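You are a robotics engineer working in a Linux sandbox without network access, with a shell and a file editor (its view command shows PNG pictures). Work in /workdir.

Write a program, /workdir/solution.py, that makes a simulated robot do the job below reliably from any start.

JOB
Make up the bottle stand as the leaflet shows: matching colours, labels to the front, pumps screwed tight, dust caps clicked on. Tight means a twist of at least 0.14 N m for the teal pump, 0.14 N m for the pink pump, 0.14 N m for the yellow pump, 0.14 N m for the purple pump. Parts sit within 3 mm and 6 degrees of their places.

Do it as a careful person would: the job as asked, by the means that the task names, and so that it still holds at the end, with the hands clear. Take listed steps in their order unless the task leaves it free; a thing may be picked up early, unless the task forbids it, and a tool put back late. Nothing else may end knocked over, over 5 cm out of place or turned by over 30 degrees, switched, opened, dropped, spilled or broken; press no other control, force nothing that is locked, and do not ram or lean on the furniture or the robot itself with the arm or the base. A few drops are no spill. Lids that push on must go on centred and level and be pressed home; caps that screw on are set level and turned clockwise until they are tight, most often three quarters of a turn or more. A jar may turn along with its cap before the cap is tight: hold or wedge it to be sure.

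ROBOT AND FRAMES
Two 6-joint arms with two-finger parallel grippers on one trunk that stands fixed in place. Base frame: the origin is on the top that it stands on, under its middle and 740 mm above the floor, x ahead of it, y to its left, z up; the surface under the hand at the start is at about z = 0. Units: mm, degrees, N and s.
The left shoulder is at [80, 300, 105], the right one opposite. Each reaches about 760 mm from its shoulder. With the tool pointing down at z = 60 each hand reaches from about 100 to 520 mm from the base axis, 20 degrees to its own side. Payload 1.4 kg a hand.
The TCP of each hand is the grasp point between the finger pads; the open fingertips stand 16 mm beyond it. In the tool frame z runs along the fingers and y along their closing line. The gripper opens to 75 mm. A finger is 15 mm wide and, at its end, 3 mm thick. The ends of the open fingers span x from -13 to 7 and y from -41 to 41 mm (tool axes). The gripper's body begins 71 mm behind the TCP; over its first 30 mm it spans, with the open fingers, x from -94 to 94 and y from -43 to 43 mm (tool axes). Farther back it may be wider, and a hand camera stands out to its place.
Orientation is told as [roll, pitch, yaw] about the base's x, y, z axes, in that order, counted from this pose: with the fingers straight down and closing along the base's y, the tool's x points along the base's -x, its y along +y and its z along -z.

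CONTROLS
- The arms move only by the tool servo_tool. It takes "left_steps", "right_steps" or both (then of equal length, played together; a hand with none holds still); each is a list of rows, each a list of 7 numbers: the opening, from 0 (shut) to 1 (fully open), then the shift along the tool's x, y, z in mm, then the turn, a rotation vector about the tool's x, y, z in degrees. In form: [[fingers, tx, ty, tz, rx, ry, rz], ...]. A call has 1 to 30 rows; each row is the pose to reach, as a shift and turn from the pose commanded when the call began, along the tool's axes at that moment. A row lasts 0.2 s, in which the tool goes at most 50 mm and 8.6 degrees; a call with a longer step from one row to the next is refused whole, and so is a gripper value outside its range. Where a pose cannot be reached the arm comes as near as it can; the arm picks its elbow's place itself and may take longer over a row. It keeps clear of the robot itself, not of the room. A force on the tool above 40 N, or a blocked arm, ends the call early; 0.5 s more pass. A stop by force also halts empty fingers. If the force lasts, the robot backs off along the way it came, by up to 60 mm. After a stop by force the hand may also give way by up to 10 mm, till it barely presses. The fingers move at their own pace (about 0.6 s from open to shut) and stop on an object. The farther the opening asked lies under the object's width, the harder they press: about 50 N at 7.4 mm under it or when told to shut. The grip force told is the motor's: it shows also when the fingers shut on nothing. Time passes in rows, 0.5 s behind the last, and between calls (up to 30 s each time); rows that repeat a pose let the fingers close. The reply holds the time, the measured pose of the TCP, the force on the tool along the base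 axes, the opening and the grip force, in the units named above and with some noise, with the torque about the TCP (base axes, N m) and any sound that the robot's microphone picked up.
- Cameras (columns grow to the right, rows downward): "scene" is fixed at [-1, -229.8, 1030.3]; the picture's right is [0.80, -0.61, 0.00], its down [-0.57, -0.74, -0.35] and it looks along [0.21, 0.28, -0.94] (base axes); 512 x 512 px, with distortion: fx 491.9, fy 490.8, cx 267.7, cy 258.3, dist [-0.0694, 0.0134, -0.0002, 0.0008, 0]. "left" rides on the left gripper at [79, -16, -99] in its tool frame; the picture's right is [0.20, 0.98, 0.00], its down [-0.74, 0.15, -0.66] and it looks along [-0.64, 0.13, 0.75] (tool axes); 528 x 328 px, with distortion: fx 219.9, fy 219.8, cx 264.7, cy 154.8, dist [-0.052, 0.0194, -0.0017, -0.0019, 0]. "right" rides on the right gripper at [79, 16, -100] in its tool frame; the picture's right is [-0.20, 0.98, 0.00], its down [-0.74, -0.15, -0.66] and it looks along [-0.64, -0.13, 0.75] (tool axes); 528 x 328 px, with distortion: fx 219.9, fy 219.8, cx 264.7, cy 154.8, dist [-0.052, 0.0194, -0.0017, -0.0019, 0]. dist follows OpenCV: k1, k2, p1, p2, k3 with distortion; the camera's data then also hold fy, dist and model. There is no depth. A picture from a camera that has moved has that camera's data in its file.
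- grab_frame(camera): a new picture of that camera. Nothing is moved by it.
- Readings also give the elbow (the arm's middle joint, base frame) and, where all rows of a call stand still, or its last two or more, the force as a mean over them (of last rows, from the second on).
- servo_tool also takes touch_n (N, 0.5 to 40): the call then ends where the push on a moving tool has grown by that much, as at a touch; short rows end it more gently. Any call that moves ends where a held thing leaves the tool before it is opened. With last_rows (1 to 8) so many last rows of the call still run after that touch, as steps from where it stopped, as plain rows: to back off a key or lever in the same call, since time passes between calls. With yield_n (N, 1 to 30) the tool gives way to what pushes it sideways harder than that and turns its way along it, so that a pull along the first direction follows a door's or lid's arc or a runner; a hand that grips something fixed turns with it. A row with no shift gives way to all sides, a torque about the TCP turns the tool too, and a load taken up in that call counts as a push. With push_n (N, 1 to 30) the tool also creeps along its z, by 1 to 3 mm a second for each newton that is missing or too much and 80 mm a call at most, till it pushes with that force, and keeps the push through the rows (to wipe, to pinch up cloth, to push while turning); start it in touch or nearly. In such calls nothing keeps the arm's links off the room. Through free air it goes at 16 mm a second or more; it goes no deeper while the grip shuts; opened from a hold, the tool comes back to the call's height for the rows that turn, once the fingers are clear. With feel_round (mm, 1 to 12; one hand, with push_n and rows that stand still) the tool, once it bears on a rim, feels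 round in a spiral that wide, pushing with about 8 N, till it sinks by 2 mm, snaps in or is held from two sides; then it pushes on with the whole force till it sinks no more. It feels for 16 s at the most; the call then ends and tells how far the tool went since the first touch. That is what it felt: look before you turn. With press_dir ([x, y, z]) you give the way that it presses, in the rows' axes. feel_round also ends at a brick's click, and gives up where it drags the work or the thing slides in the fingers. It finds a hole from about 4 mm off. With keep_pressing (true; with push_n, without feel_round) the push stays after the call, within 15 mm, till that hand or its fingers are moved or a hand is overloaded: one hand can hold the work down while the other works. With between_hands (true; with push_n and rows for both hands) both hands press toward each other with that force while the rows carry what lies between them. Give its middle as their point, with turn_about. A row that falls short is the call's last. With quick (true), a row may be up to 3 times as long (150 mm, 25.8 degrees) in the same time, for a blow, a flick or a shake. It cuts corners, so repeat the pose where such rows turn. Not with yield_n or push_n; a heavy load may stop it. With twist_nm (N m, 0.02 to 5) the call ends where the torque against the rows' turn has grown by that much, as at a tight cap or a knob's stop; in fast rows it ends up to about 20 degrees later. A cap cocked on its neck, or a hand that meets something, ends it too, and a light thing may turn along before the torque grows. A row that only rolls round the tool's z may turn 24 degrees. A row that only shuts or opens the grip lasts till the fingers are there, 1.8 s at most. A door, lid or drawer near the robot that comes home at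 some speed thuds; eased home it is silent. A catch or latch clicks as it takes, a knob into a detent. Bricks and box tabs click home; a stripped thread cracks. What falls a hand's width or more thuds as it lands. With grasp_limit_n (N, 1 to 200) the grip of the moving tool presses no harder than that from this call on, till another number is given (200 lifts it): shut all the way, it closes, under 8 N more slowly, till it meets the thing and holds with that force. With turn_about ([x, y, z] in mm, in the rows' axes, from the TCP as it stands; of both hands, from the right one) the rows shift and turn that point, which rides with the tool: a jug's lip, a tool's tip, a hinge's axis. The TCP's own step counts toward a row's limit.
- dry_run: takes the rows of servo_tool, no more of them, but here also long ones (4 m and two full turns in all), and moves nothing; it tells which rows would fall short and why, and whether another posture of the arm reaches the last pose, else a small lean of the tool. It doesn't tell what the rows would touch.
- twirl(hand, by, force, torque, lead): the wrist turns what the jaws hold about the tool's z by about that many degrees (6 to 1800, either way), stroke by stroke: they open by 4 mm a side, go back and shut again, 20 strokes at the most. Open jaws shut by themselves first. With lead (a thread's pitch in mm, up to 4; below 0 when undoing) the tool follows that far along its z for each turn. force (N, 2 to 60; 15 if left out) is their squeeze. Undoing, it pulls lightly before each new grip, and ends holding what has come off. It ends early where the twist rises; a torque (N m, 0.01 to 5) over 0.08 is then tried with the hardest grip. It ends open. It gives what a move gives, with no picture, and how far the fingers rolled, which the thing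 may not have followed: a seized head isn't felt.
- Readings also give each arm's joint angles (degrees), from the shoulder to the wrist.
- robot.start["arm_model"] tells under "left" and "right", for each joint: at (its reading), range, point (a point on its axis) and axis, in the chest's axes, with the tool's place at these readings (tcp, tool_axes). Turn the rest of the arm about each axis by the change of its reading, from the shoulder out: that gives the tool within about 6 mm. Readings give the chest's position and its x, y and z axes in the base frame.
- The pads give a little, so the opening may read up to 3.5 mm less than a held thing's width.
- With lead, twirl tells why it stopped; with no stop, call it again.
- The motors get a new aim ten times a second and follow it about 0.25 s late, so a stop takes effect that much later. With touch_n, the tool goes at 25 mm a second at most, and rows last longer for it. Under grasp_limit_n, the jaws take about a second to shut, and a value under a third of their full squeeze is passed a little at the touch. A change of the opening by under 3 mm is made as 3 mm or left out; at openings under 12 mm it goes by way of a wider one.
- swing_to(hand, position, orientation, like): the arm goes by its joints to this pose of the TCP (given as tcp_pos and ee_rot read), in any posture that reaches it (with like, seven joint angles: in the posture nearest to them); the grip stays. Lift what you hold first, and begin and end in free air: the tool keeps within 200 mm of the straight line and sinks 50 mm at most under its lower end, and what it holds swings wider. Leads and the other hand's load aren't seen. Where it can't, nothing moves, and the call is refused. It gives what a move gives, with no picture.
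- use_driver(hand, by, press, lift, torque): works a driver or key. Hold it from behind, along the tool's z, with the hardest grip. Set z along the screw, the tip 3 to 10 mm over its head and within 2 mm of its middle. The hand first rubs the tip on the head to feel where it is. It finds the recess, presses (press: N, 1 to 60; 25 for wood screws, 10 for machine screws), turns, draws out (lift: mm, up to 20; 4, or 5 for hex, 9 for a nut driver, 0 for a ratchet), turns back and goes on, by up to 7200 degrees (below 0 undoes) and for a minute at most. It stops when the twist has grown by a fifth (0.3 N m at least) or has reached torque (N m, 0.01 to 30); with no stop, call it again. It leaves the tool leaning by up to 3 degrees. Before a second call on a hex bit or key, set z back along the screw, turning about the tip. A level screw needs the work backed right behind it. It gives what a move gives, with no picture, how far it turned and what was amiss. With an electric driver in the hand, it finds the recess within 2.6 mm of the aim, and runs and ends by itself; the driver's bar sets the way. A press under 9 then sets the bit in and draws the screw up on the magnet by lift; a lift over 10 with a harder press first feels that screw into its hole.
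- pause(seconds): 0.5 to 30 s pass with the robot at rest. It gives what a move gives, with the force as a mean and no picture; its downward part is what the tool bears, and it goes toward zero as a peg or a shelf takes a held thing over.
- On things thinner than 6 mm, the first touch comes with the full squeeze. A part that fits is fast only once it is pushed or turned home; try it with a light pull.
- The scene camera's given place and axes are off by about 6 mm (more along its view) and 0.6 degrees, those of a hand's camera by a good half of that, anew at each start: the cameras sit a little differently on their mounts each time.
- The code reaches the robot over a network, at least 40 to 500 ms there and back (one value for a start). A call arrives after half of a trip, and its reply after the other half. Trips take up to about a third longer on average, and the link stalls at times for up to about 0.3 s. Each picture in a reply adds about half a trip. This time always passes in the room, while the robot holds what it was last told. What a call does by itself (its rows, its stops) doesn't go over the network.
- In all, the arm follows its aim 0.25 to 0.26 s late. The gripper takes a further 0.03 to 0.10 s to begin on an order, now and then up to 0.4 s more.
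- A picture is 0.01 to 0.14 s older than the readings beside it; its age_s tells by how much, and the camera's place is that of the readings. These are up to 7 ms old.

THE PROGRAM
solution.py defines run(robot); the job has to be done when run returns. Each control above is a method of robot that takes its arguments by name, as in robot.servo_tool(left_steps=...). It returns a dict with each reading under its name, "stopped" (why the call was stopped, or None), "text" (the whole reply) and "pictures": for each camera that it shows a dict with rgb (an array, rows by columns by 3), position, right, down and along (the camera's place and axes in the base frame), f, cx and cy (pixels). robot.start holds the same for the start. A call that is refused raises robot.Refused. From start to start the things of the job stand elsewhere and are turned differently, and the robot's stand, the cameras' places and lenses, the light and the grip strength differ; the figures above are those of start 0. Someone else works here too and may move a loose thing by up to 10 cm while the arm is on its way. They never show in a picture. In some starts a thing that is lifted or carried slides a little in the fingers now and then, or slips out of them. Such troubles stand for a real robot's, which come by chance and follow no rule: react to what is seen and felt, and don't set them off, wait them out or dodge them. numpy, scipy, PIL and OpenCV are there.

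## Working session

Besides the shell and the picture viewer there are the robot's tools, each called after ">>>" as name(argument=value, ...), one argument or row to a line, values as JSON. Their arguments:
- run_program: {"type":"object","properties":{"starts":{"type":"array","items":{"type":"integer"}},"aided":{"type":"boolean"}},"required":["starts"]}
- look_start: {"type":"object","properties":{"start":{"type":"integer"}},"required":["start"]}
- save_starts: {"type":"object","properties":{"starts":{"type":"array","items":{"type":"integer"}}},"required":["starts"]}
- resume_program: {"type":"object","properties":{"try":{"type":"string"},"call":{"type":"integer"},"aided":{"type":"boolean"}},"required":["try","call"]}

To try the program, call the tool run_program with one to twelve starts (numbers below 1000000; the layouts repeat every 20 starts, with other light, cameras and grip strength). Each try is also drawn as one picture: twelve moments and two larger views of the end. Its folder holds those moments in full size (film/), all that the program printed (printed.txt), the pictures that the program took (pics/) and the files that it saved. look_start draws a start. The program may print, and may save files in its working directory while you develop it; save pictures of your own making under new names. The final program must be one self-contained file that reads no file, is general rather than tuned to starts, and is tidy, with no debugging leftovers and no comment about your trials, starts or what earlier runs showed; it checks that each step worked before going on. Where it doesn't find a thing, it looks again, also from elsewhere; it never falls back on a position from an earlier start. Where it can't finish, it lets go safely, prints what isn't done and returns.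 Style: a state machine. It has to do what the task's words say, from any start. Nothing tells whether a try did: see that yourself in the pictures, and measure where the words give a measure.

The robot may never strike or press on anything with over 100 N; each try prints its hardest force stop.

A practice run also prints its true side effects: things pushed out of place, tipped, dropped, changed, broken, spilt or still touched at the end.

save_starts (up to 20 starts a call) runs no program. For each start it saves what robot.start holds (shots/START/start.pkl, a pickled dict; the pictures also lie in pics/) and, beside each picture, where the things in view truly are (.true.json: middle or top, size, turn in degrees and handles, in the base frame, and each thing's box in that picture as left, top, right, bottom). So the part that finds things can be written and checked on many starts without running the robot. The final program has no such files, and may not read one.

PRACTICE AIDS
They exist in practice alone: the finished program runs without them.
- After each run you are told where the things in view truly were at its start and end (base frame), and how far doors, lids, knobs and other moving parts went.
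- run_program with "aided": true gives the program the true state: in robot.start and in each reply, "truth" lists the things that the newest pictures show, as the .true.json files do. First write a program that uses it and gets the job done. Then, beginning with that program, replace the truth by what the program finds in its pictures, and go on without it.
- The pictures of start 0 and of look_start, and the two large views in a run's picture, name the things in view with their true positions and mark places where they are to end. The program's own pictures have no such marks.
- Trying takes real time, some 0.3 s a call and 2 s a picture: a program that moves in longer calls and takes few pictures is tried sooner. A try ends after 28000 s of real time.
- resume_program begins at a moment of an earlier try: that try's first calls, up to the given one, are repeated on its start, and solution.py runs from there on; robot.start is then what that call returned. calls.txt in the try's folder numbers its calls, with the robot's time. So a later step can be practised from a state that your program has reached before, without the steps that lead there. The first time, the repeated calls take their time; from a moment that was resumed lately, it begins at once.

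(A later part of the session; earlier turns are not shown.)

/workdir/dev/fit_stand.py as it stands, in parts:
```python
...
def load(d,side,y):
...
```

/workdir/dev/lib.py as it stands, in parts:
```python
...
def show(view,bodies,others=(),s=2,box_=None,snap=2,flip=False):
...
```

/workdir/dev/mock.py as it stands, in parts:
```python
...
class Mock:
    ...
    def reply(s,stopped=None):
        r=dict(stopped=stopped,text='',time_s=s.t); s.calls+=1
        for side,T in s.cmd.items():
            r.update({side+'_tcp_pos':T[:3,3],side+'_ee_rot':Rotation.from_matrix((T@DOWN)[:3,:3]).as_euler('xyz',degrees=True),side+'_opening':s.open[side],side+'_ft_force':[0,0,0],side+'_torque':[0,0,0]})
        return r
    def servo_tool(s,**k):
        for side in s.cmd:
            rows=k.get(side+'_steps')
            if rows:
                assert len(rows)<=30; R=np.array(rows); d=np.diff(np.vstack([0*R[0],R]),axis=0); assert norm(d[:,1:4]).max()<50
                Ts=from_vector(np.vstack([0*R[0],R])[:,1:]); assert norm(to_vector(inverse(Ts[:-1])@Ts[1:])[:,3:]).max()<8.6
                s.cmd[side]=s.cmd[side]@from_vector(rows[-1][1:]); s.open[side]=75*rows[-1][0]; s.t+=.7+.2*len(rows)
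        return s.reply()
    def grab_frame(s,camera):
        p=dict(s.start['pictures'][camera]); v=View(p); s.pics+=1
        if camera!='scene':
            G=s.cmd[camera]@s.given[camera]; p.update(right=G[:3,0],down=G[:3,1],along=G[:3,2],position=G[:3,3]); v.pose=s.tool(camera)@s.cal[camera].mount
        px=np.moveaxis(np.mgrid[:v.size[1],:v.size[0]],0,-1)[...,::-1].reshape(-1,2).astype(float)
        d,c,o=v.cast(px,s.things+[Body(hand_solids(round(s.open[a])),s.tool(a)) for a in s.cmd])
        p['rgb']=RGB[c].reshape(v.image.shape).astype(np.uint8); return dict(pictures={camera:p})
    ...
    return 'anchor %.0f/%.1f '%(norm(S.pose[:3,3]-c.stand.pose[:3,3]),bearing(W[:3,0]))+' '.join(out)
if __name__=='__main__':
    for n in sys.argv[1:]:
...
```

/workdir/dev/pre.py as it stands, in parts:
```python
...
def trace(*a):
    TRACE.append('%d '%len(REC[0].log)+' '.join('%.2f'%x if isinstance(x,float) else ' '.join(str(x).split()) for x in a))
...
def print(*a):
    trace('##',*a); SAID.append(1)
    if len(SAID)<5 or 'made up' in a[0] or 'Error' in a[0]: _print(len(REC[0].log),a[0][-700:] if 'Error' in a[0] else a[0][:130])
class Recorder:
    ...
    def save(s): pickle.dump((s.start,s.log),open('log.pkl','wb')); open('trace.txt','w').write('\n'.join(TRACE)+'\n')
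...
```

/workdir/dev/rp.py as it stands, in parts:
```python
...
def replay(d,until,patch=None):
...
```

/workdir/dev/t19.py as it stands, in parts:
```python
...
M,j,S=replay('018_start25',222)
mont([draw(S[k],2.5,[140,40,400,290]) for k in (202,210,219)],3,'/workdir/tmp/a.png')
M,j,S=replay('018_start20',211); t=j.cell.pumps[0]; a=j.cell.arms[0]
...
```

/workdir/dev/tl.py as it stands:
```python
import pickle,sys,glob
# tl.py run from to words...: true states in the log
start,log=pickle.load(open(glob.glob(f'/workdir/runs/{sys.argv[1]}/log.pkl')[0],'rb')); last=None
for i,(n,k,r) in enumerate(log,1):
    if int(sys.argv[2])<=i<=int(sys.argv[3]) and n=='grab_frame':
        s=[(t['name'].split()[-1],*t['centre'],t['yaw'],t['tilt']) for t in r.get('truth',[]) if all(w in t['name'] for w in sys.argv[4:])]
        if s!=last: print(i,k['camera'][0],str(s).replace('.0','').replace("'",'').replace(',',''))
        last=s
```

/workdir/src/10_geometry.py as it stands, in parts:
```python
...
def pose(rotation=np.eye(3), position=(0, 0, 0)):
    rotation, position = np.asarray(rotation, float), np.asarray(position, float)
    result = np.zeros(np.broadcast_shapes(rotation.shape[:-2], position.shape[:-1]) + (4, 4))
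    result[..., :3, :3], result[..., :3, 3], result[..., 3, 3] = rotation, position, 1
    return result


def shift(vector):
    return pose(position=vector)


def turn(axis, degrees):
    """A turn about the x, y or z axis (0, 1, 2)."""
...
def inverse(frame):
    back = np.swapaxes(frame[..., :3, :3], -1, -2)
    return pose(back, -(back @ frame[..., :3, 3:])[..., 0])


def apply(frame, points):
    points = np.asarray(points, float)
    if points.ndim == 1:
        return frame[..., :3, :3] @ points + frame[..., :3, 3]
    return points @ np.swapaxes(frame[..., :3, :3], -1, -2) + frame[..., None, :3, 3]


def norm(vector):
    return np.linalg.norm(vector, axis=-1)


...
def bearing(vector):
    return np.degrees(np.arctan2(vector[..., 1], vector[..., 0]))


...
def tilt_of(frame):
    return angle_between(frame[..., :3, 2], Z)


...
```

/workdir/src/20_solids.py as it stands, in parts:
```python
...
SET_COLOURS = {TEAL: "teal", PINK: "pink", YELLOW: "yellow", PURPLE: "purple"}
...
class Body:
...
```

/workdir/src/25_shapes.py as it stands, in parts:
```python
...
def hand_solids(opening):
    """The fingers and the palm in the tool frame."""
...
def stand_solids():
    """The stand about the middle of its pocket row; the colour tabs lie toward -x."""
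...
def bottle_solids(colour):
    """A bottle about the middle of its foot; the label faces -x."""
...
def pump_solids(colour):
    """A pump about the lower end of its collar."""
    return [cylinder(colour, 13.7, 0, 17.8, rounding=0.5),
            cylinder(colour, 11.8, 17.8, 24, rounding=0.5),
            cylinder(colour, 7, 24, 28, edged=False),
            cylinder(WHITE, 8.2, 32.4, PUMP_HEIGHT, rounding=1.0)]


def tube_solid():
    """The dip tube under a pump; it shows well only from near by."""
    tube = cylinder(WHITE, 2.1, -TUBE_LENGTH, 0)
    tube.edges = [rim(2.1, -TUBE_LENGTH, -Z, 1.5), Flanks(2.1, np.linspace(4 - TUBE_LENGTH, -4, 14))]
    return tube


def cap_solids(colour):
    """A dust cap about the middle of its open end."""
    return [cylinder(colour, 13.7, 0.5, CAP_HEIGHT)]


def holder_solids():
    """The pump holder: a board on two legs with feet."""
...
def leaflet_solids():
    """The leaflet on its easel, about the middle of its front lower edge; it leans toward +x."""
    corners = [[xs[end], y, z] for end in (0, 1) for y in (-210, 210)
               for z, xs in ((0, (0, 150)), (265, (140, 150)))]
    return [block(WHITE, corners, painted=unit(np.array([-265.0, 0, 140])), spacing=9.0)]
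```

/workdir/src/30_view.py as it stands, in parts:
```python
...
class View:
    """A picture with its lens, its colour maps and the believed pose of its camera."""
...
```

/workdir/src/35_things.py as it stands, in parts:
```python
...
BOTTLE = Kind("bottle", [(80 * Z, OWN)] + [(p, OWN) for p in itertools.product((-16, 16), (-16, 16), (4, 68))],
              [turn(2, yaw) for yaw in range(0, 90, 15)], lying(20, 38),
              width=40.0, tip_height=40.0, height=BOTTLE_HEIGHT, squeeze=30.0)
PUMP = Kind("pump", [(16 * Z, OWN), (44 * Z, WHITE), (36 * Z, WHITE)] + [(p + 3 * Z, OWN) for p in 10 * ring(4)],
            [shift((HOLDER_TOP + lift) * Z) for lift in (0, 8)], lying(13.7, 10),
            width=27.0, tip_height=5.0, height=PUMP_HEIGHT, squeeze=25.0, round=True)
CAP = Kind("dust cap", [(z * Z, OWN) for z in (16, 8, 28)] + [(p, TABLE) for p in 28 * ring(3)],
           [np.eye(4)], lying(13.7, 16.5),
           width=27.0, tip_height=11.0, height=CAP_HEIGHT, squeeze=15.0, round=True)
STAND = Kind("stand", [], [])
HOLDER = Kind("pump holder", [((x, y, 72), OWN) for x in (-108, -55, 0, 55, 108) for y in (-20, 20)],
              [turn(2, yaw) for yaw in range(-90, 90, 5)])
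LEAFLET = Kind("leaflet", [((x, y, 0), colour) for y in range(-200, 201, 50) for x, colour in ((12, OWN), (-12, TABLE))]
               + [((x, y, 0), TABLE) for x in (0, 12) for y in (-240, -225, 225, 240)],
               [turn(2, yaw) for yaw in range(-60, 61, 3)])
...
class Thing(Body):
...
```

>>> run_program(
  starts=[40,41,46,48,50,54],
  aided=true,
)

```text
start 40: the program ran to its end; ended at 2095 s after 1080 calls; force stops 0; side effects: none; picture: runs/021_start40/film.png
truly, at the start (base frame, mm): teal refill bottle middle [330.0, 377.0, 43.0], turned -25.0 degrees; pink refill bottle middle [256.0, 238.0, 43.0], turned -88.0 degrees; yellow refill bottle middle [190.0, 383.0, 43.0], turned -96.0 degrees; purple refill bottle middle [363.0, 287.0, 43.0], turned 54.0 degrees; teal pump middle [334.0, -226.0, 69.0], turned -90.0 degrees; dust cap middle [250.0, -300.0, 17.0], turned -90.0 degrees; pink pump middle [224.0, -226.0, 69.0], turned -90.0 degrees; dust cap middle [170.0, -368.0, 17.0], turned 100.0 degrees; yellow pump middle [389.0, -226.0, 69.0], turned -90.0 degrees; dust cap middle [430.0, -325.0, 17.0], turned -112.0 degrees; purple pump middle [279.0, -226.0, 69.0], turned -90.0 degrees; dust cap middle [269.0, -408.0, 17.0], turned -108.0 degrees; pump holder middle [306.0, -226.0, 38.0], turned 0.0 degrees; bottle stand middle [312.0, 50.0, 17.0], turned -90.0 degrees; bottle stand leaflet middle [607.0, -12.0, 133.0], turned -97.0 degrees
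truly, at the end (base frame, mm): teal refill bottle middle [320.0, 152.0, 55.0], turned -92.0 degrees; pink refill bottle middle [320.0, 84.0, 55.0], turned -92.0 degrees; yellow refill bottle middle [320.0, 16.0, 55.0], turned -91.0 degrees; purple refill bottle middle [320.0, -52.0, 55.0], turned -91.0 degrees; teal pump middle [320.0, 152.0, 75.0], turned -16.0 degrees; dust cap middle [320.0, 84.0, 118.0], turned -130.0 degrees; pink pump middle [320.0, 84.0, 75.0], turned -36.0 degrees; dust cap middle [320.0, -52.0, 118.0], turned 108.0 degrees; yellow pump middle [320.0, 16.0, 75.0], turned -63.0 degrees; dust cap middle [320.0, 16.0, 118.0], turned -65.0 degrees; purple pump middle [320.0, -52.0, 75.0], turned -77.0 degrees; dust cap middle [320.0, 152.0, 118.0], turned -79.0 degrees; pump holder middle [306.0, -226.0, 38.0], turned 0.0 degrees; bottle stand middle [313.0, 50.0, 17.0], turned -90.0 degrees
904 check: the yellow bottle does not sit as it should
916 reach: no grasp takes the yellow bottle to its place
918 reach: no grasp takes the yellow bottle to its place
920 reach: no grasp takes the yellow bottle to its place

start 41: the program ran to its end; ended at 1708 s after 920 calls; force stops 0; side effects: none; picture: runs/021_start41/film.png
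truly, at the start (base frame, mm): teal refill bottle middle [451.0, 334.0, 43.0], turned -96.0 degrees; pink refill bottle middle [179.0, 245.0, 43.0], turned -105.0 degrees; yellow refill bottle middle [205.0, 371.0, 43.0], turned -115.0 degrees; purple refill bottle middle [376.0, 357.0, 43.0], turned -100.0 degrees; teal pump middle [260.0, -171.0, 69.0], turned -92.0 degrees; dust cap middle [247.0, -253.0, 17.0], turned 157.0 degrees; pink pump middle [150.0, -167.0, 69.0], turned -92.0 degrees; yellow pump middle [315.0, -173.0, 69.0], turned -92.0 degrees; dust cap middle [415.0, -246.0, 17.0], turned -106.0 degrees; purple pump middle [205.0, -169.0, 69.0], turned -92.0 degrees; dust cap middle [266.0, -336.0, 17.0], turned -72.0 degrees; pump holder middle [233.0, -170.0, 38.0], turned -2.0 degrees; bottle stand middle [312.0, 100.0, 17.0], turned -90.0 degrees; bottle stand leaflet middle [626.0, 104.0, 133.0], turned -90.0 degrees
truly, at the end (base frame, mm): teal refill bottle middle [320.0, 202.0, 55.0], turned -92.0 degrees; pink refill bottle middle [320.0, 134.0, 55.0], turned -90.0 degrees; yellow refill bottle middle [320.0, 66.0, 55.0], turned -91.0 degrees; purple refill bottle middle [320.0, -2.0, 55.0], turned -92.0 degrees; teal pump middle [320.0, 202.0, 75.0], turned -21.0 degrees; dust cap middle [247.0, -253.0, 17.0], turned 157.0 degrees; pink pump middle [320.0, 134.0, 75.0], turned -29.0 degrees; dust cap middle [171.0, -340.0, 17.0], turned -80.0 degrees; yellow pump middle [320.0, 66.0, 75.0], turned -64.0 degrees; dust cap middle [320.0, 66.0, 118.0], turned -66.0 degrees; purple pump middle [320.0, -2.0, 75.0], turned -67.0 degrees; dust cap middle [320.0, 134.0, 118.0], turned -63.0 degrees; pump holder middle [233.0, -170.0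, 38.0], turned -2.0 degrees; bottle stand middle [313.0, 100.0, 17.0], turned -90.0 degrees
636 reach: the dust cap is not where it was
653 reach: the dust cap is not where it was
785 reach: the dust cap is not where it was
793 reach: no grasp takes the dust cap to its place

start 46: the program ran to its end; ended at 2262 s after 1095 calls; force stops 0; side effects: none; picture: runs/021_start46/film.png
truly, at the start (base frame, mm): teal refill bottle middle [329.0, 323.0, 43.0], turned 162.0 degrees; pink refill bottle middle [150.0, 95.0, 43.0], turned -80.0 degrees; yellow refill bottle middle [179.0, 240.0, 43.0], turned -103.0 degrees; purple refill bottle middle [337.0, 237.0, 43.0], turned -94.0 degrees; teal pump middle [358.0, -230.0, 69.0], turned -76.0 degrees; dust cap middle [134.0, -221.0, 17.0], turned -79.0 degrees; pink pump middle [251.0, -256.0, 69.0], turned -76.0 degrees; dust cap middle [148.0, -360.0, 17.0], turned -115.0 degrees; yellow pump middle [412.0, -217.0, 69.0], turned -76.0 degrees; dust cap middle [424.0, -339.0, 17.0], turned -83.0 degrees; purple pump middle [307.0, -238.0, 78.0], turned -88.0 degrees; dust cap middle [341.0, -369.0, 17.0], turned -125.0 degrees; pump holder middle [331.0, -236.0, 38.0], turned 14.0 degrees; bottle stand leaflet middle [605.0, 86.0, 133.0], turned -99.0 degrees; bottle stand middle [312.0, 0.0, 17.0], turned -90.0 degrees
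truly, at the end (base frame, mm): teal refill bottle middle [320.0, 102.0, 55.0], turned -90.0 degrees; pink refill bottle middle [320.0, 34.0, 55.0], turned -91.0 degrees; yellow refill bottle middle [320.0, -34.0, 55.0], turned -90.0 degrees; purple refill bottle middle [321.0, -102.0, 55.0], turned -90.0 degrees; teal pump middle [320.0, 102.0, 75.0], turned 14.0 degrees; dust cap middle [320.0, -34.0, 118.0], turned 40.0 degrees; pink pump middle [320.0, 34.0, 75.0], turned -14.0 degrees; dust cap middle [321.0, -102.0, 118.0], turned -135.0 degrees; yellow pump middle [320.0, -34.0, 75.0], turned -42.0 degrees; dust cap middle [320.0, 34.0, 118.0], turned -42.0 degrees; purple pump middle [321.0, -102.0, 75.0], turned -88.0 degrees; dust cap middle [320.0, 102.0, 118.0], turned -73.0 degrees; pump holder middle [332.0, -237.0, 38.0], turned 14.0 degrees; bottle stand middle [313.0, 0.0, 17.0], turned -90.0 degrees
325 lower: the teal pump catches on the teal bottle
904 reach: the dust cap is not where it was
1027 lower: the dust cap catches on the purple pump
1042 reach: the dust cap does not stand as planned for
1095 The bottle stand is made up.

start 48: the program ran to its end; ended at 2598 s after 1236 calls; force stops 0; side effects: none; picture: runs/021_start48/film.png
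truly, at the start (base frame, mm): teal refill bottle middle [334.0, 241.0, 43.0], turned -48.0 degrees; pink refill bottle middle [188.0, 133.0, 43.0], turned -97.0 degrees; yellow refill bottle middle [251.0, 216.0, 43.0], turned -71.0 degrees; purple refill bottle middle [390.0, 113.0, 43.0], turned -131.0 degrees; teal pump middle [309.0, -340.0, 69.0], turned -97.0 degrees; dust cap middle [217.0, -450.0, 17.0], turned -63.0 degrees; pink pump middle [200.0, -328.0, 69.0], turned -97.0 degrees; dust cap middle [201.0, -512.0, 17.0], turned -71.0 degrees; yellow pump middle [364.0, -347.0, 69.0], turned -97.0 degrees; dust cap middle [462.0, -397.0, 17.0], turned -121.0 degrees; purple pump middle [255.0, -334.0, 69.0], turned -97.0 degrees; dust cap middle [343.0, -508.0, 17.0], turned 57.0 degrees; pump holder middle [282.0, -337.0, 38.0], turned -7.0 degrees; bottle stand middle [312.0, -100.0, 17.0], turned -90.0 degrees; bottle stand leaflet middle [547.0, -23.0, 133.0], turned -86.0 degrees
truly, at the end (base frame, mm): teal refill bottle middle [321.0, 2.0, 55.0], turned -90.0 degrees; pink refill bottle middle [320.0, -66.0, 55.0], turned -90.0 degrees; yellow refill bottle middle [272.0, -134.0, 67.0], turned -92.0 degrees; purple refill bottle middle [320.0, -202.0, 55.0], turned -91.0 degrees; teal pump middle [321.0, 2.0, 75.0], turned -38.0 degrees; dust cap middle [321.0, 2.0, 118.0], turned 4.0 degrees; pink pump middle [320.0, -66.0, 75.0], turned -35.0 degrees; dust cap middle [320.0, -66.0, 118.0], turned -58.0 degrees; yellow pump middle [258.0, -134.0, 53.0], turned -124.0 degrees; dust cap middle [320.0, -202.0, 118.0], turned -130.0 degrees; purple pump middle [320.0, -202.0, 75.0], turned -66.0 degrees; dust cap middle [229.0, -133.0,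 21.0], turned 63.0 degrees; pump holder middle [282.0, -337.0, 38.0], turned -7.0 degrees; bottle stand middle [313.0, -100.0, 17.0], turned -90.0 degrees
162 lower: the pink bottle does not go all the way down
821 check: the teal bottle does not sit as it should
836 check: the teal bottle does not sit as it should
879 check: the teal bottle does not sit as it should

start 50: the program ran to its end; ended at 2571 s after 1150 calls; force stops 0; side effects: none; picture: runs/021_start50/film.png
truly, at the start (base frame, mm): teal refill bottle middle [358.0, 428.0, 43.0], turned -97.0 degrees; pink refill bottle middle [257.0, 332.0, 43.0], turned -106.0 degrees; yellow refill bottle middle [154.0, 360.0, 43.0], turned 90.0 degrees; purple refill bottle middle [424.0, 300.0, 43.0], turned -100.0 degrees; teal pump middle [349.0, -142.0, 69.0], turned -102.0 degrees; dust cap middle [179.0, -267.0, 17.0], turned -90.0 degrees; pink pump middle [242.0, -119.0, 69.0], turned -102.0 degrees; dust cap middle [272.0, -314.0, 17.0], turned -82.0 degrees; yellow pump middle [403.0, -153.0, 69.0], turned -102.0 degrees; dust cap middle [357.0, -245.0, 17.0], turned 5.0 degrees; purple pump middle [295.0, -130.0, 69.0], turned -102.0 degrees; dust cap middle [379.0, -338.0, 17.0], turned -102.0 degrees; pump holder middle [322.0, -136.0, 38.0], turned -12.0 degrees; bottle stand leaflet middle [588.0, 193.0, 133.0], turned -93.0 degrees; bottle stand middle [312.0, 100.0, 17.0], turned -90.0 degrees
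truly, at the end (base frame, mm): teal refill bottle middle [320.0, 202.0, 55.0], turned -91.0 degrees; pink refill bottle middle [320.0, 134.0, 55.0], turned -91.0 degrees; teal pump middle [320.0, 202.0, 75.0], turned -86.0 degrees; pink pump middle [320.0, 134.0, 75.0], turned -91.0 degrees; dust cap middle [320.0, 202.0, 118.0], turned -125.0 degrees; dust cap middle [320.0, 134.0, 118.0], turned -15.0 degrees; pump holder middle [322.0, -136.0, 38.0], turned -12.0 degrees; bottle stand middle [313.0, 100.0, 17.0], turned -90.0 degrees; bottle stand leaflet middle [588.0, 193.0, 133.0], turned -93.0 degrees
668 reach: the dust cap is not where it was
684 reach: the dust cap is not where it was
843 reach: the dust cap does not stand as planned for
908 check: the yellow bottle does not sit as it should

start 54: the program ran to its end; ended at 1492 s after 832 calls; force stops 0; side effects: none; picture: runs/021_start54/film.png
truly, at the start (base frame, mm): teal refill bottle middle [345.0, 417.0, 43.0], turned -108.0 degrees; pink refill bottle middle [207.0, 231.0, 43.0], turned 149.0 degrees; yellow refill bottle middle [204.0, 398.0, 43.0], turned -51.0 degrees; purple refill bottle middle [358.0, 326.0, 43.0], turned -133.0 degrees; teal pump middle [293.0, -166.0, 69.0], turned -88.0 degrees; pink pump middle [183.0, -169.0, 69.0], turned -88.0 degrees; dust cap middle [380.0, -309.0, 17.0], turned -7.0 degrees; yellow pump middle [348.0, -164.0, 69.0], turned -88.0 degrees; dust cap middle [449.0, -116.0, 17.0], turned -116.0 degrees; purple pump middle [238.0, -167.0, 69.0], turned -88.0 degrees; dust cap middle [253.0, -301.0, 17.0], turned -121.0 degrees; pump holder middle [266.0, -166.0, 38.0], turned 2.0 degrees; bottle stand middle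 [312.0, 100.0, 17.0], turned -90.0 degrees; bottle stand leaflet middle [607.0, 129.0, 133.0], turned -97.0 degrees
truly, at the end (base frame, mm): teal refill bottle middle [321.0, 202.0, 55.0], turned -90.0 degrees; pink refill bottle middle [320.0, 134.0, 55.0], turned -91.0 degrees; yellow refill bottle middle [320.0, 66.0, 55.0], turned -92.0 degrees; purple refill bottle middle [320.0, -2.0, 55.0], turned -91.0 degrees; teal pump middle [321.0, 202.0, 75.0], turned -10.0 degrees; dust cap middle [138.0, -266.0, 17.0], turned -77.0 degrees; pink pump middle [320.0, 134.0, 75.0], turned -42.0 degrees; dust cap middle [321.0, 202.0, 118.0], turned 8.0 degrees; yellow pump middle [320.0, 66.0, 75.0], turned -60.0 degrees; dust cap middle [320.0, 134.0, 118.0], turned -55.0 degrees; purple pump middle [320.0, -2.0, 75.0], turned -90.0 degrees; dust cap middle [320.0, -2.0, 118.0], turned 59.0 degrees; pump holder middle [266.0, -166.0, 38.0], turned 2.0 degrees; bottle stand middle [313.0, 100.0, 17.0], turned -90.0 degrees
676 reach: the dust cap is not where it was
690 reach: the dust cap is not where it was
750 reach: the dust cap is not where it was
764 reach: the dust cap is not where it was
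```

```bash
cd /workdir; cat > dev/msg.sh <<'EOF'
#!/bin/bash
# msg.sh PREFIX: compact messages of the runs
for d in /workdir/runs/$1*; do echo -n "$(basename $d): "; grep '##' $d/trace.txt | sed -E 's/ ## / /; s/ the / /g; s/dust //g; s/; commanded pose.*//' | awk '{k=$0; sub(/^[0-9]+ /,"",k); if(k==l){n++}else{if(n)printf " x%d",n+1; printf " | %s",substr($0,1,110); n=0}; l=k} END{print ""}' | cut -c1-${2:-700}; done
EOF
chmod +x dev/msg.sh; dev/msg.sh 021 520; grep -h 'confirm dust' runs/021_start{41,50,54}/trace.txt | cut -c1-62 | head -24
```

```text
021_start40:  | 904 check: yellow bottle does not sit as it should | 916 reach: no grasp takes yellow bottle to its place x7 | 938 screw: teal pump does not sit as it should | 974 check: teal pump does not sit as it should | 990 screw: teal pump does not sit as it should x6 | 1080 Not done: yellow bottle on stand (no grasp takes yellow bottle to its place). | 1080 Not done: teal pump on teal bottle (the teal pump does not sit as it should). | 1080 Not done: yellow pump on yellow bottle (it does not sit as it did).
021_start41:  | 636 reach: cap is not where it was x3 | 793 reach: no grasp takes cap to its place | 802 reach: cap is not where it was x2 | 829 reach: no grasp takes cap to its place x2 | 841 reach: cap is not where it was x2 | 869 reach: no grasp takes cap to its place x2 | 882 reach: cap is not where it was x2 | 906 reach: no grasp takes cap to its place x2 | 920 Not done: cap on teal pump (the cap is not where it was). | 920 Not done: cap on purple pump (no grasp takes cap to its place).
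021_start46:  | 325 lower: teal pump catches on teal bottle | 904 reach: cap is not where it was | 1027 lower: cap catches on purple pump | 1042 reach: cap does not stand as planned for | 1095 The bottle stand is made up.
021_start48:  | 162 lower: pink bottle does not go all way down | 821 check: teal bottle does not sit as it should x4 | 908 locate: teal bottle is not where it was | 965 check: teal bottle does not sit as it should x2 | 999 reach: teal bottle does not stand as planned for | 1008 screw: pink pump does not sit as it should x2 | 1040 screw: yellow pump does not sit as it should | 1050 reach: no grasp takes yellow pump to its place | 1087 screw: pink pump does not sit as it should | 1097 reach: no grasp takes pink pump to its place
021_start50:  | 668 reach: cap is not where it was x2 | 843 reach: cap does not stand as planned for | 908 check: yellow bottle does not sit as it should | 987 locate: yellow bottle is nowhere to be seen | 999 reach: no grasp takes yellow bottle to its place x6 | 1082 check: teal bottle does not sit as it should | 1150 Not done: yellow bottle on stand (no grasp takes yellow bottle to its place). | 1150 Not done: yellow pump on yellow bottle (it does not sit as it did).
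021_start54:  | 676 reach: cap is not where it was x4 | 784 reach: no grasp takes cap to its place x4 | 832 Not done: cap on yellow pump (no grasp takes cap to its place).
636 confirm dust cap 0.43 [ 0.63 3.1 0.08 0. -0. 2.56] [0. 0. 
653 confirm dust cap 0.00 [0. 0. 0. 0. 0. 0.] [0. 0. 0. 0.]
671 confirm dust cap 0.66 [ 0.78 0.9 0.06 -0. -0. 1.03] [0. 0.
736 confirm dust cap 0.68 [-1.07 0.36 -0. 0. -0. 0.48] [0. 0. 
802 confirm dust cap 0.37 [ 2.24 4.72 0.06 -0. -0. 4.19] [0. 0
819 confirm dust cap 0.00 [0. 0. 0. 0. 0. 0.] [0. 0. 0. 0.]
841 confirm dust cap 0.00 [0. 0. 0. 0. 0. 0.] [0. 0. 0. 0.]
859 confirm dust cap 0.00 [0. 0. 0. 0. 0. 0.] [0. 0. 0. 0.]
882 confirm dust cap 0.00 [0. 0. 0. 0. 0. 0.] [0. 0. 0. 0.]
898 confirm dust cap 0.43 [ 3.26 3.39 0.08 -0. -0. 0.92] [0. 0
700 confirm dust cap 0.72 [ 0.28 1.21 -0. 0. -0. -0.74] [0. 0.
751 confirm dust cap 0.79 [ 0.07 1.07 -0.02 0. -0. -0.8 ] [0. 
798 confirm dust cap 0.81 [ 0.75 -0.2 0. -0. 0. -0.07] [0. 0. 
843 confirm dust cap 0.62 [ 2.92 6.71 0.06 0. 0. -3.62] [0. 0.
853 confirm dust cap 0.65 [ 0.62 -1.5 -0.04 0. 0. -4.03] [0. 0
583 confirm dust cap 0.75 [ 0.25 0.53 -0.01 0. 0. 1.23] [0. 0.
630 confirm dust cap 0.83 [-1.27 0.42 -0.07 -0. -0. -0.25] [0.
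676 confirm dust cap 0.41 [-0.05 0.43 -0. -0. 0. -0.01] [0. 0.
690 confirm dust cap 0.09 [ 4.61 -5.11 0.01 0. 0. 0.01] [0. 0.
706 confirm dust cap 0.87 [-1.04 0.11 0.22 -1.05 0.08 -3.94] [
```

```bash
cd /workdir/dev && cat > rc.py <<'EOF'
# cache of the looks of a run: python rc.py RUN...; load with shots(RUN)
import sys,pickle,os
from mock import *
def make(d):
    from rp import replay
    M,j,shots=replay(d,10**6); log=j.robot.log; out={}
    for i,(v,things) in shots.items():
        ld=v.robot_parts[1] if len(v.robot_parts)>1 else None
        out[i]=dict(pic=log[i-1][2]['pictures'][v.arm.side],side=v.arm.side,pose=v.pose,tool=v.tool,q=v.q,truth=log[i-1][2].get('truth'),opening=[r[v.arm.side+'_opening'] for n,k,r in log[:i] if n=='servo_tool'][-1],
            things=[(t.kind.name,t.colour,t.pose,t.clues) for t in things],load=None if ld is None else (len(ld.solids),ld.solids[0].colour,ld.pose))
    pickle.dump(out,open(f'/workdir/tmp/shots_{d}.pkl','wb'))
def mk(name,colour,P,clues=None):
    kind,sol={'stand':(STAND,lambda c:stand_solids()),'leaflet':(LEAFLET,lambda c:leaflet_solids()),'pump holder':(HOLDER,lambda c:holder_solids()),'bottle':(BOTTLE,bottle_solids),'pump':(PUMP,pump_solids),'dust cap':(CAP,cap_solids)}[name]
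    t=Thing(sol(colour),P,kind,colour); t.lost=False
    if clues is not None: t.clues=clues.copy()
    return t
_C={}
def shots(d):
    if d not in _C:
        f=f'/workdir/tmp/shots_{d}.pkl'
        if not os.path.exists(f): make(d)
        _C.clear(); _C[d]=pickle.load(open(f,'rb'))
    return _C[d]
def shot(d,i):
    s=shots(d)[i]; v=View(s['pic']); v.pose=s['pose']; v.tool=s['tool']; v.robot_parts=[Body(hand_solids(round(s['opening'])),s['tool'])]; v.truth=s['truth']; v.q=s['q']; v.side=s['side']
    v.load=None
    if s['load']:
        n,c,P=s['load']; v.load=Body({1:cap_solids(c),4:bottle_solids(c),5:pump_solids(c)+[tube_solid()]}[n],P)
    return v,[mk(*t) for t in s['things']]
def draw(d,i,s=1,box_=None,snap=2):
    v,things=shot(d,i); return show(v,things+[v.load]*bool(v.load),s=s,box_=box_,flip=True,snap=snap)
def sheet(items,cols=3,**k):
    ims=[draw(*it,**k) for it in items]; ims+=[0*ims[0]]*(-len(ims)%cols)
    cv2.imwrite('/workdir/tmp/a.png',np.vstack([np.hstack(ims[i:i+cols]) for i in range(0,len(ims),cols)]))
if __name__=='__main__':
    for d in sys.argv[1:]: make(d)
EOF
export OMP_NUM_THREADS=1; time (python rc.py 021_start41 021_start40 021_start46 & python rc.py 021_start54 021_start48 021_start50; wait); python -c "
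from rc import *
sheet([('021_start41',636),('021_start41',653),('021_start41',785),('021_start54',676),('021_start54',690),('021_start50',668)],snap=0)"
```

```text
real	6m33.723s
user	10m44.003s
sys	0m13.319s
```

View /workdir/tmp/a.png

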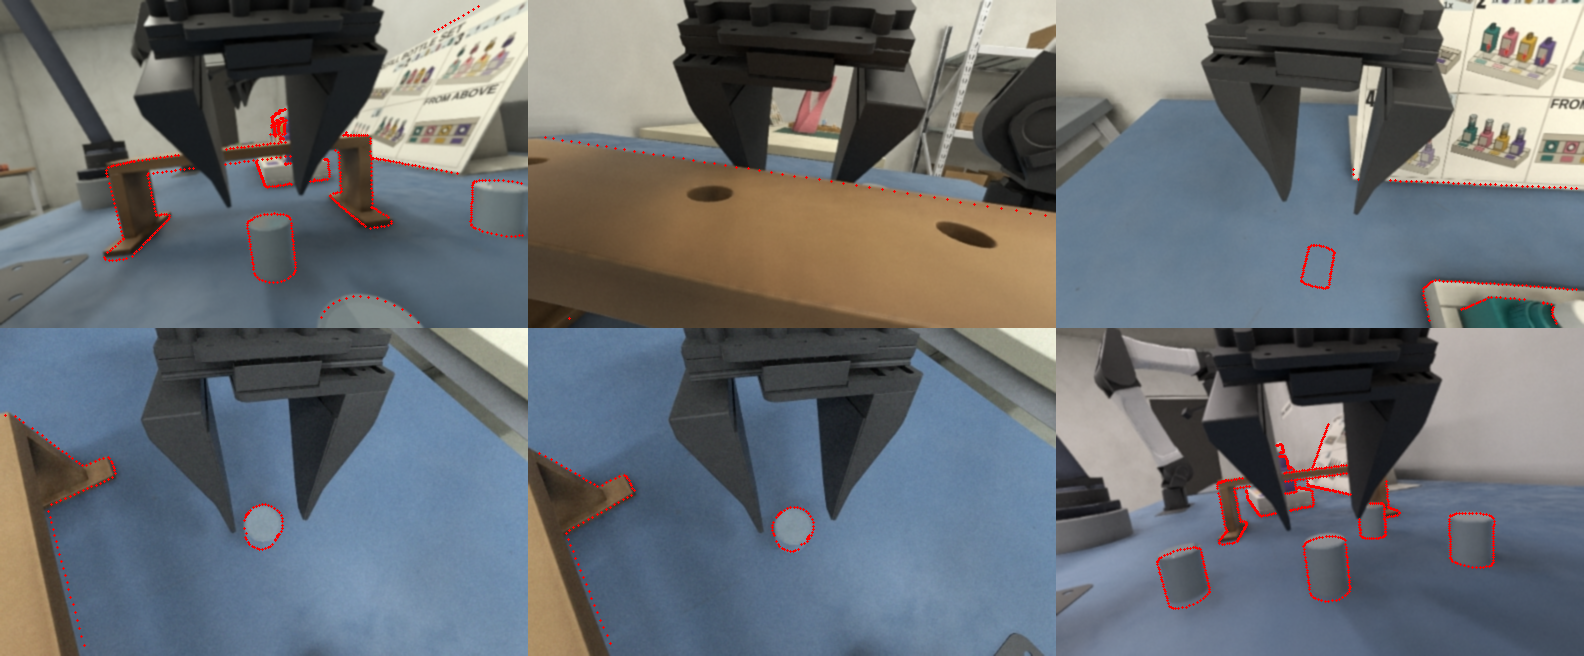

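```bash
cd /workdir && grep ' seat ' runs/021_start40/trace.txt | awk '$1>880 && $1<940' | sed -E 's/\[0. 0. 0. 0.\]//; s/ seat//' | cut -c1-100; grep ' seat ' runs/021_start48/trace.txt | awk '$1>800 && $1<822' | grep 'teal b' | cut -c1-110; cd dev; python -c "
from rc import *
ks=[k for k in shots('021_start40') if 880<k<940]; print(ks)
sheet([('021_start40',k) for k in (ks[3],904,938)]+[('021_start48',821),('021_start46',325-4 if 321 in shots('021_start46') else max(k for k in shots('021_start46') if k<325)),('021_start46',max(k for k in shots('021_start46') if k<1027))],snap=0)"
```

```text
886 dust cap 0.86 [ 0.46 -0.3 1.19 0.02 -0.06 0. ] 
896 teal bottle 0.59 [ 0.44 0.93 -0.79 -0.12 0.04 -0.43] [2.23 0. 0. 0. ]
896 pink bottle 0.73 [ 0.3 0.3 0.49 0.06 -0.01 0.29] [ 1.6 0. 0. -0.26]
896 yellow bottle 0.42 [ 0.03 0.05 0.24 0.03 -0.03 -0.71] [2.29 0. 0. 0. ]
896 purple bottle 0.64 [-0.61 -0.11 0.15 -0.16 -0.02 -0.44] [ 3.11 0. 0. -0.59]
896 teal pump 0.00 [0. 0. 0. 0. 0. 0.] 
896 pink pump 0.58 [ 0.01 -0.23 -0. 0.01 0. -0. ] 
896 yellow pump 0.64 [ 0.05 0.07 0.01 -0. 0. -0. ] 
896 purple pump 0.82 [-0.07 -0.06 -0. 0. -0. -0. ] 
896 dust cap 0.73 [ 0.62 1.17 0.74 0.03 -0.05 0. ] 
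896 dust cap 0.72 [ 0.01 0.42 0.46 0.01 0.01 -0. ] 
896 dust cap 0.73 [-0.05 0.32 0.57 0. -0.01 -0. ] 
896 dust cap 0.79 [ 0.63 0.07 0.84 -0.07 -0.04 0. ] 
897 yellow bottle 0.22 [ 0.04 -0.08 0.84 0.02 0.01 -0.05] 
900 yellow bottle 0.38 [ 0.32 0.53 0.3 -0.06 0.01 -0.48] [ 0.95 0. 0. -0. ]
904 yellow bottle 0.44 [ 0.01 -0.06 0.28 -0.02 -0.02 0.04] [0.89 0. 0. 0. ]
934 teal pump 0.00 [0. 0. 0. 0. 0. 0.] 
936 teal pump 0.00 [0. 0. 0. 0. 0. 0.] 
938 teal pump 0.00 [0. 0. 0. 0. 0. 0.] 
816 seat teal bottle 0.47 [ 0.16 -0.03 -1.56 0.03 0.04 0.3 ] [ 3.39 -0.05 0. 0. ]
817 seat teal bottle 0.00 [0. 0. 0. 0. 0. 0.] [0. 0. 0. 0.]
819 seat teal bottle 0.46 [-0.08 -0.97 -4.96 0.09 -0. -1.11] [0.99 0. 0. 0. ]
821 seat teal bottle 0.45 [-0.17 0.32 -1.12 -0.05 -0.02 -0.12] [1.03 0.01 0. 0. ]
[886, 889, 891, 893, 896, 897, 900, 904, 910, 912, 916, 934, 936, 938]
```

View /workdir/tmp/a.png

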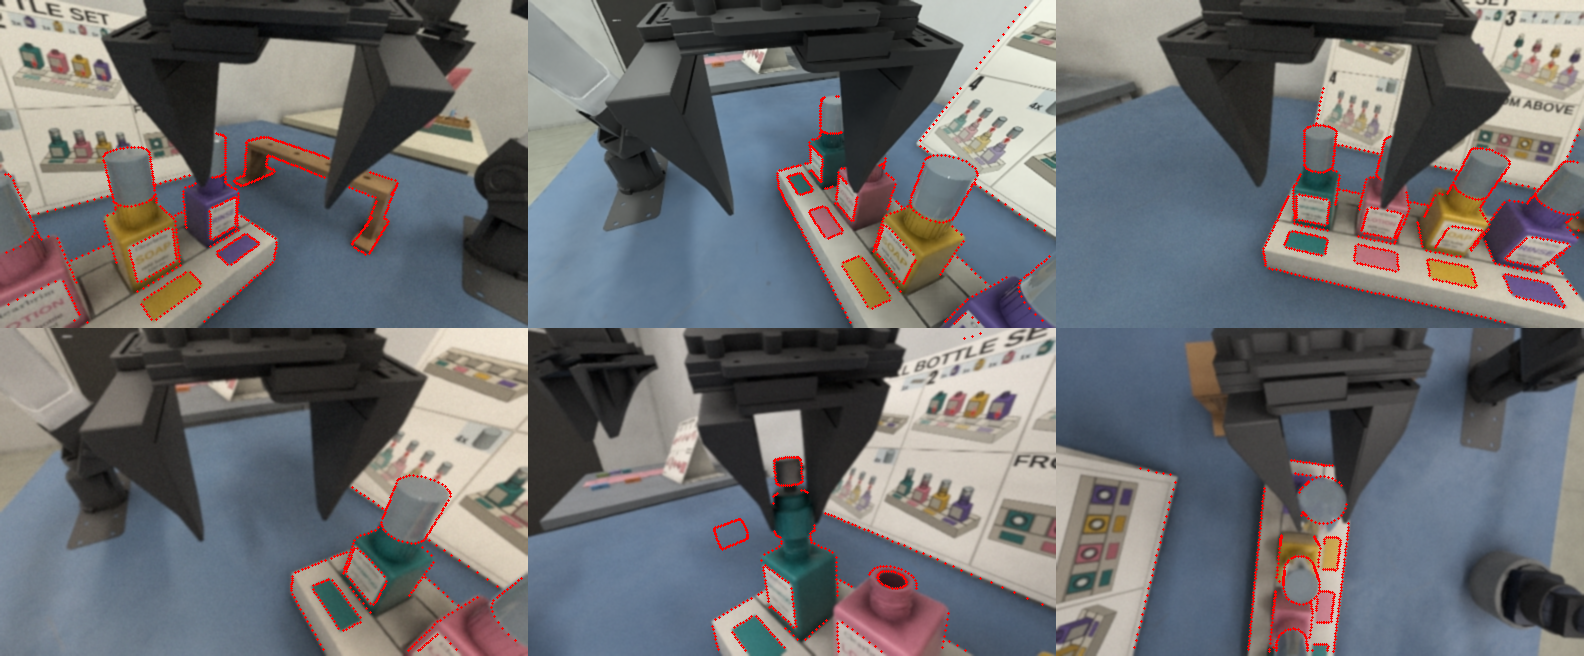

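```bash
cd /workdir && t(){ awk -v a=$2 -v b=$3 '$1>=a && $1<=b' runs/$1/trace.txt | grep -vE "${4:-zzz}" | cut -c1-90; }; t 021_start46 235 280 ' stand '; cd dev; python tl.py 021_start46 235 345 teal pump | head -12; cd ..; t 021_start48 150 168 ' stand '; t 021_start46 940 968 ' stand '
```

```text
235 plan teal pump right 28 2.40 0
237 confirm teal pump 0.77 [ 0.83 0.23 0.05 -0. 0. 0.57] [0. 0. 0. 0.]
242 load [-0.94 -0.9 0.76 0.23 1.03 -0.23] 107 122 25.70 0.80
242 carry 1.18 1.18
244 load [ 0.15 -0.05 -0.07 -0.18 -0.16 0.2 ] 103 123 25.70 0.35
244 aim [-0.1 -0.57 -0.2 0. 0. -0.03] 59 89
246 load [-0.63 -0.06 0.48 -0.04 0.82 0.04] 108 123 25.70 1.26
246 aim [ 0.07 -0.38 -0.1 0. 0. 0.05] 61 93
252 catch 70 0.92 57.82 [4.5 4.7 2. ]
254 load [-0.12 0.04 0.11 0.04 0.62 -0.05] 65 74 25.70 1.06
254 aim [ 0.23 -0.28 -0.08 0. 0. -0.11] 23 80
260 catch 8 0.91 6.54 [-0.7 0.9 2.4]
261 wobbled 6.30 [-0.8 -1.4 0.8]
263 load [ 0. 0.01 -0.03 -0.05 0.01 0.06] 61 72 25.70 0.08
263 aim [-0.26 -0.56 -0.26 0. -0. 0.26] 50 77
265 catch 8 0.56 7.15 [-1. -2.1 0.5]
266 wobbled 6.95 [ 0.3 -1. 1.9]
268 load [-0.17 -0.05 0.11 -0.01 0.13 0.01] 61 71 25.70 0.16
268 aim [-0.41 0.35 -0.09 -0. -0. 0.21] 54 75
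272 catch 8 0.33 6.86 [0.5 1.3 4.1]
273 wobbled 6.65 [-1.7 -0.7 1.4]
275 load [-0.01 0.03 0.01 -0.01 -0.08 0.01] 60 71 25.70 0.41
275 aim [-0.66 -0.12 -0.31 0. -0. 0.36] 50 75
237 r [(pump 358 -230 69 -76 0)]
242 r [(pump 357 -230 150 -74 0)]
244 r [(pump 319 98 171 13 1)]
246 r [(pump 319 99 160 13 1)]
254 r [(pump 318 101 97 14 1)]
263 r [(pump 317 99 99 14 2)]
268 r [(pump 318 99 97 14 2)]
275 r [(pump 319 101 97 14 2)]
284 r [(pump 317 101 97 14 3)]
289 r [(pump 317 100 98 14 3)]
298 r [(pump 317 99 98 14 2)]
307 r [(pump 319 100 99 14 3)]
152 load [ 0.04 0.33 -0.93 0.17 0.17 -0.57] 68 115 39.40 0.86
152 carry 0.34 0.34
154 load [ 1.94 0.22 8.19 -1.74 -7.4 -0.08] 70 111 39.40 7.64
156 load [ 0.18 0.02 -0.49 -0.14 -0.22 -0.4 ] 68 111 39.40 0.44
161 catch 23 0.54 12.20 [ 3.4 -5.2 2.5]
162 down 10.78 [ 1.6 -2.5 6. ]
162 ## lower: the pink bottle does not go all the way down
165 load [ 0.92 -0.05 -3.87 0.23 -0.31 -0.7 ] 65 111 39.40 6.18
165 carry 0.41 0.41
167 load [-1.01 0.04 1.33 -0.04 1.69 0.49] 60 112 39.40 1.18
954 plan dust cap right -20 1.91 0
956 confirm dust cap 0.76 [ 0.48 -1.03 0. -0. 0. 1.11] [0. 0. 0. 0.]
961 load [ -5.4 -0.52 -3.05 0.34 -20.81 0.39] 48 60 26.90 20.73
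961 carry 2.55 2.55
963 load [-0.77 0.04 1.15 -0.17 -0.68 -0.31] 52 60 26.90 1.30
963 aim [0. 0. 0. 0. 0. 0.] 0 0
965 load [-0.16 -0.03 0.06 -0.21 -0.43 -0.37] 52 58 26.90 0.99
965 aim [0. 0. 0. 0. 0. 0.] 0 0
967 catch 27 0.59 25.82 [ 2.7 -0.5 4.5]
968 wobbled 25.78 [ 0.3 -0.2 1.7]
```

```bash
cd /workdir/dev && cat > t24.py <<'EOF'
from rc import *
# believed load position against truth (relative to the stand), in the hand's heading frame
rows=[]
for d in sys.argv[1:]:
    S=shots(d)
    for i,s in S.items():
        if not s['load']: continue
        n,c,P=s['load']; name={1:'dust cap',4:'refill bottle',5:'pump'}[n]; name=name if n==1 else SET_COLOURS[c]+' '+name
        W=shift([320.2,[t for t in TR[int(d.split('start')[1])%20] if t['name']=='bottle stand'][0]['centre'][1],0])@inverse(s['things'][0][2])
        p=apply(W@P,{1:16.7,4:43,5:-7.3}[n]*Z); T=[t for t in s['truth'] if t['name']==name]
        if not T: continue
        t=min(T,key=lambda t:norm(t['centre']-p)); e=t['centre']-p; H=turn(2,bearing((W@s['tool'])[:3,1])-90); e=apply(inverse(H),e)
        rows.append((int(d.split('start')[1]),i,n,s['side']=='left',180-tilt_of(s['tool']),s['q'][2],abs(p[0]-320)<6,*e,t['tilt'],tilt_of(P)))
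R=np.array(rows); np.save('../tmp/loaderr.npy',R)
for n in (4,5,1):
    r=R[(R[:,2]==n)&(R[:,6]==1)]; print(n,len(r),'median',np.median(r[:,7:10],0),'mad',np.median(abs(r[:,7:10]-np.median(r[:,7:10],0)),0))
    g=np.cumsum(np.r_[0,(np.diff(r[:,1])>20)|(np.diff(r[:,0])!=0)|(abs(np.diff(r[:,4]))>4)])
    if n!=4: print(' | '.join('%d%s%.0f e%.0f %s'%(x[0,0],'rl'[int(x[0,3])],x[0,4],x[0,5],' '.join('%.1f'%v for v in np.mean(x[:3,7:10],0))) for k in np.unique(g) for x in [r[g==k]]))
print(R[(norm(R[:,7:10])>4)|(abs(R[:,10]-R[:,11])>4)][:12][:,[0,1,2,4,7,8,9,10,11]].round().astype(int).tolist())
EOF
python t24.py 021_start{40,41,46,48,50,54}; python tl.py 021_start48 150 170 pink bottle
```

```text
4 59 median [-0.63 -0.49  1.42] mad [0.66 0.42 0.66]
5 114 median [-0.49  0.38 -0.08] mad [1.15 0.65 1.21]
40r34 e42 -0.6 1.0 0.5 | 40r22 e36 0.5 0.2 -1.0 | 40r15 e48 -0.4 0.6 -1.6 | 40r15 e71 0.4 0.5 -2.3 | 41l34 e109 -0.3 -1.2 -0.4 | 41l42 e133 -1.5 -0.7 0.8 | 41l27 e96 -0.6 -0.7 0.2 | 41r22 e42 -0.7 1.5 0.5 | 41r22 e68 -1.2 0.5 -0.1 | 46r29 e48 -1.9 1.2 1.7 | 46r23 e57 -1.3 0.4 1.4 | 46r16 e64 -0.5 0.4 -1.2 | 46r34 e101 -2.6 0.2 0.3 | 48r15 e55 -1.7 1.5 -0.0 | 48r15 e73 -1.3 0.7 -0.7 | 48r16 e85 -1.0 1.1 -0.6 | 48r16 e92 -2.5 0.4 0.2 | 50l35 e108 -2.2 -0.3 0.9 | 50l22 e91 0.1 -0.8 -1.1 | 50r23 e47 -0.2 1.4 -0.1 | 50r15 e55 0.2 1.0 -2.1 | 54l33 e109 -1.7 -1.1 1.0 | 54l28 e98 -0.2 -0.9 0.5 | 54r22 e47 -0.4 1.5 0.2 | 54r16 e58 -0.3 1.1 -1.4
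1 82 median [-1.21  0.58  1.43] mad [0.88 1.07 1.51]
40r33 e50 -4.4 1.8 4.6 | 40r45 e80 -9.8 2.8 4.7 | 40r23 e54 -1.0 1.1 0.7 | 40r13 e55 -0.9 0.7 0.4 | 40r9 e86 -0.7 -1.3 1.3 | 41r28 e50 -0.0 1.2 0.5 | 41r23 e58 -0.2 1.7 0.2 | 46r23 e40 0.1 1.4 0.1 | 46r14 e49 -1.5 1.6 1.0 | 46r19 e86 -1.5 0.2 2.4 | 46r26 e93 -0.5 0.6 3.6 | 46r41 e105 -3.2 2.0 9.1 | 46r41 e101 -5.8 -0.7 5.4 | 46r23 e94 -1.4 -0.5 3.3 | 48r9 e53 -0.7 2.0 -0.1 | 48r18 e72 -1.9 1.9 1.2 | 48r2 e74 -1.3 -2.3 -0.2 | 48r1 e76 -0.5 0.4 0.3 | 48r8 e90 -1.8 0.3 1.2 | 50r28 e38 -0.9 2.0 0.7 | 50r23 e58 -0.5 2.1 -0.2 | 50r18 e74 -1.8 -0.7 2.9 | 50r43 e53 -2.5 1.7 1.6 | 54r40 e45 -2.7 2.2 0.1 | 54r47 e73 -2.1 0.9 2.5 | 54r30 e48 -0.3 1.0 -0.1 | 54r19 e76 4.0 -1.4 -1.4 | 54r7 e71 2.4 -2.0 -1.0
[[40, 206, 4, 17, -4, -1, 11, 2, 8], [40, 208, 4, 11, -1, -1, 6, 5, 1], [40, 390, 5, 20, 2, 0, 1, 2, 7], [40, 710, 1, 33, -4, 2, 5, 1, 12], [40, 712, 1, 45, -8, 3, 4, 11, 1], [40, 719, 1, 46, -12, 2, 6, 12, 5], [41, 259, 5, 34, 0, 0, 1, 2, 7], [41, 366, 5, 28, 1, -1, 2, 0, 6], [46, 444, 5, 23, -2, 1, 2, 0, 5], [46, 807, 1, 19, -1, 0, 2, 1, 7], [46, 809, 1, 26, 0, 1, 3, 7, 1], [46, 816, 1, 25, 0, 1, 4, 6, 0]]
152 l [(bottle 187 135 80 -97 0)]
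154 l [(bottle 318 -65 95 -90 1)]
156 l [(bottle 320 -65 95 -90 7)]
165 l [(bottle 319 -66 142 -91 3)]
167 l [(bottle 320 -67 103 -91 7)]
169 l [(bottle 317 -67 89 -92 7)]
```

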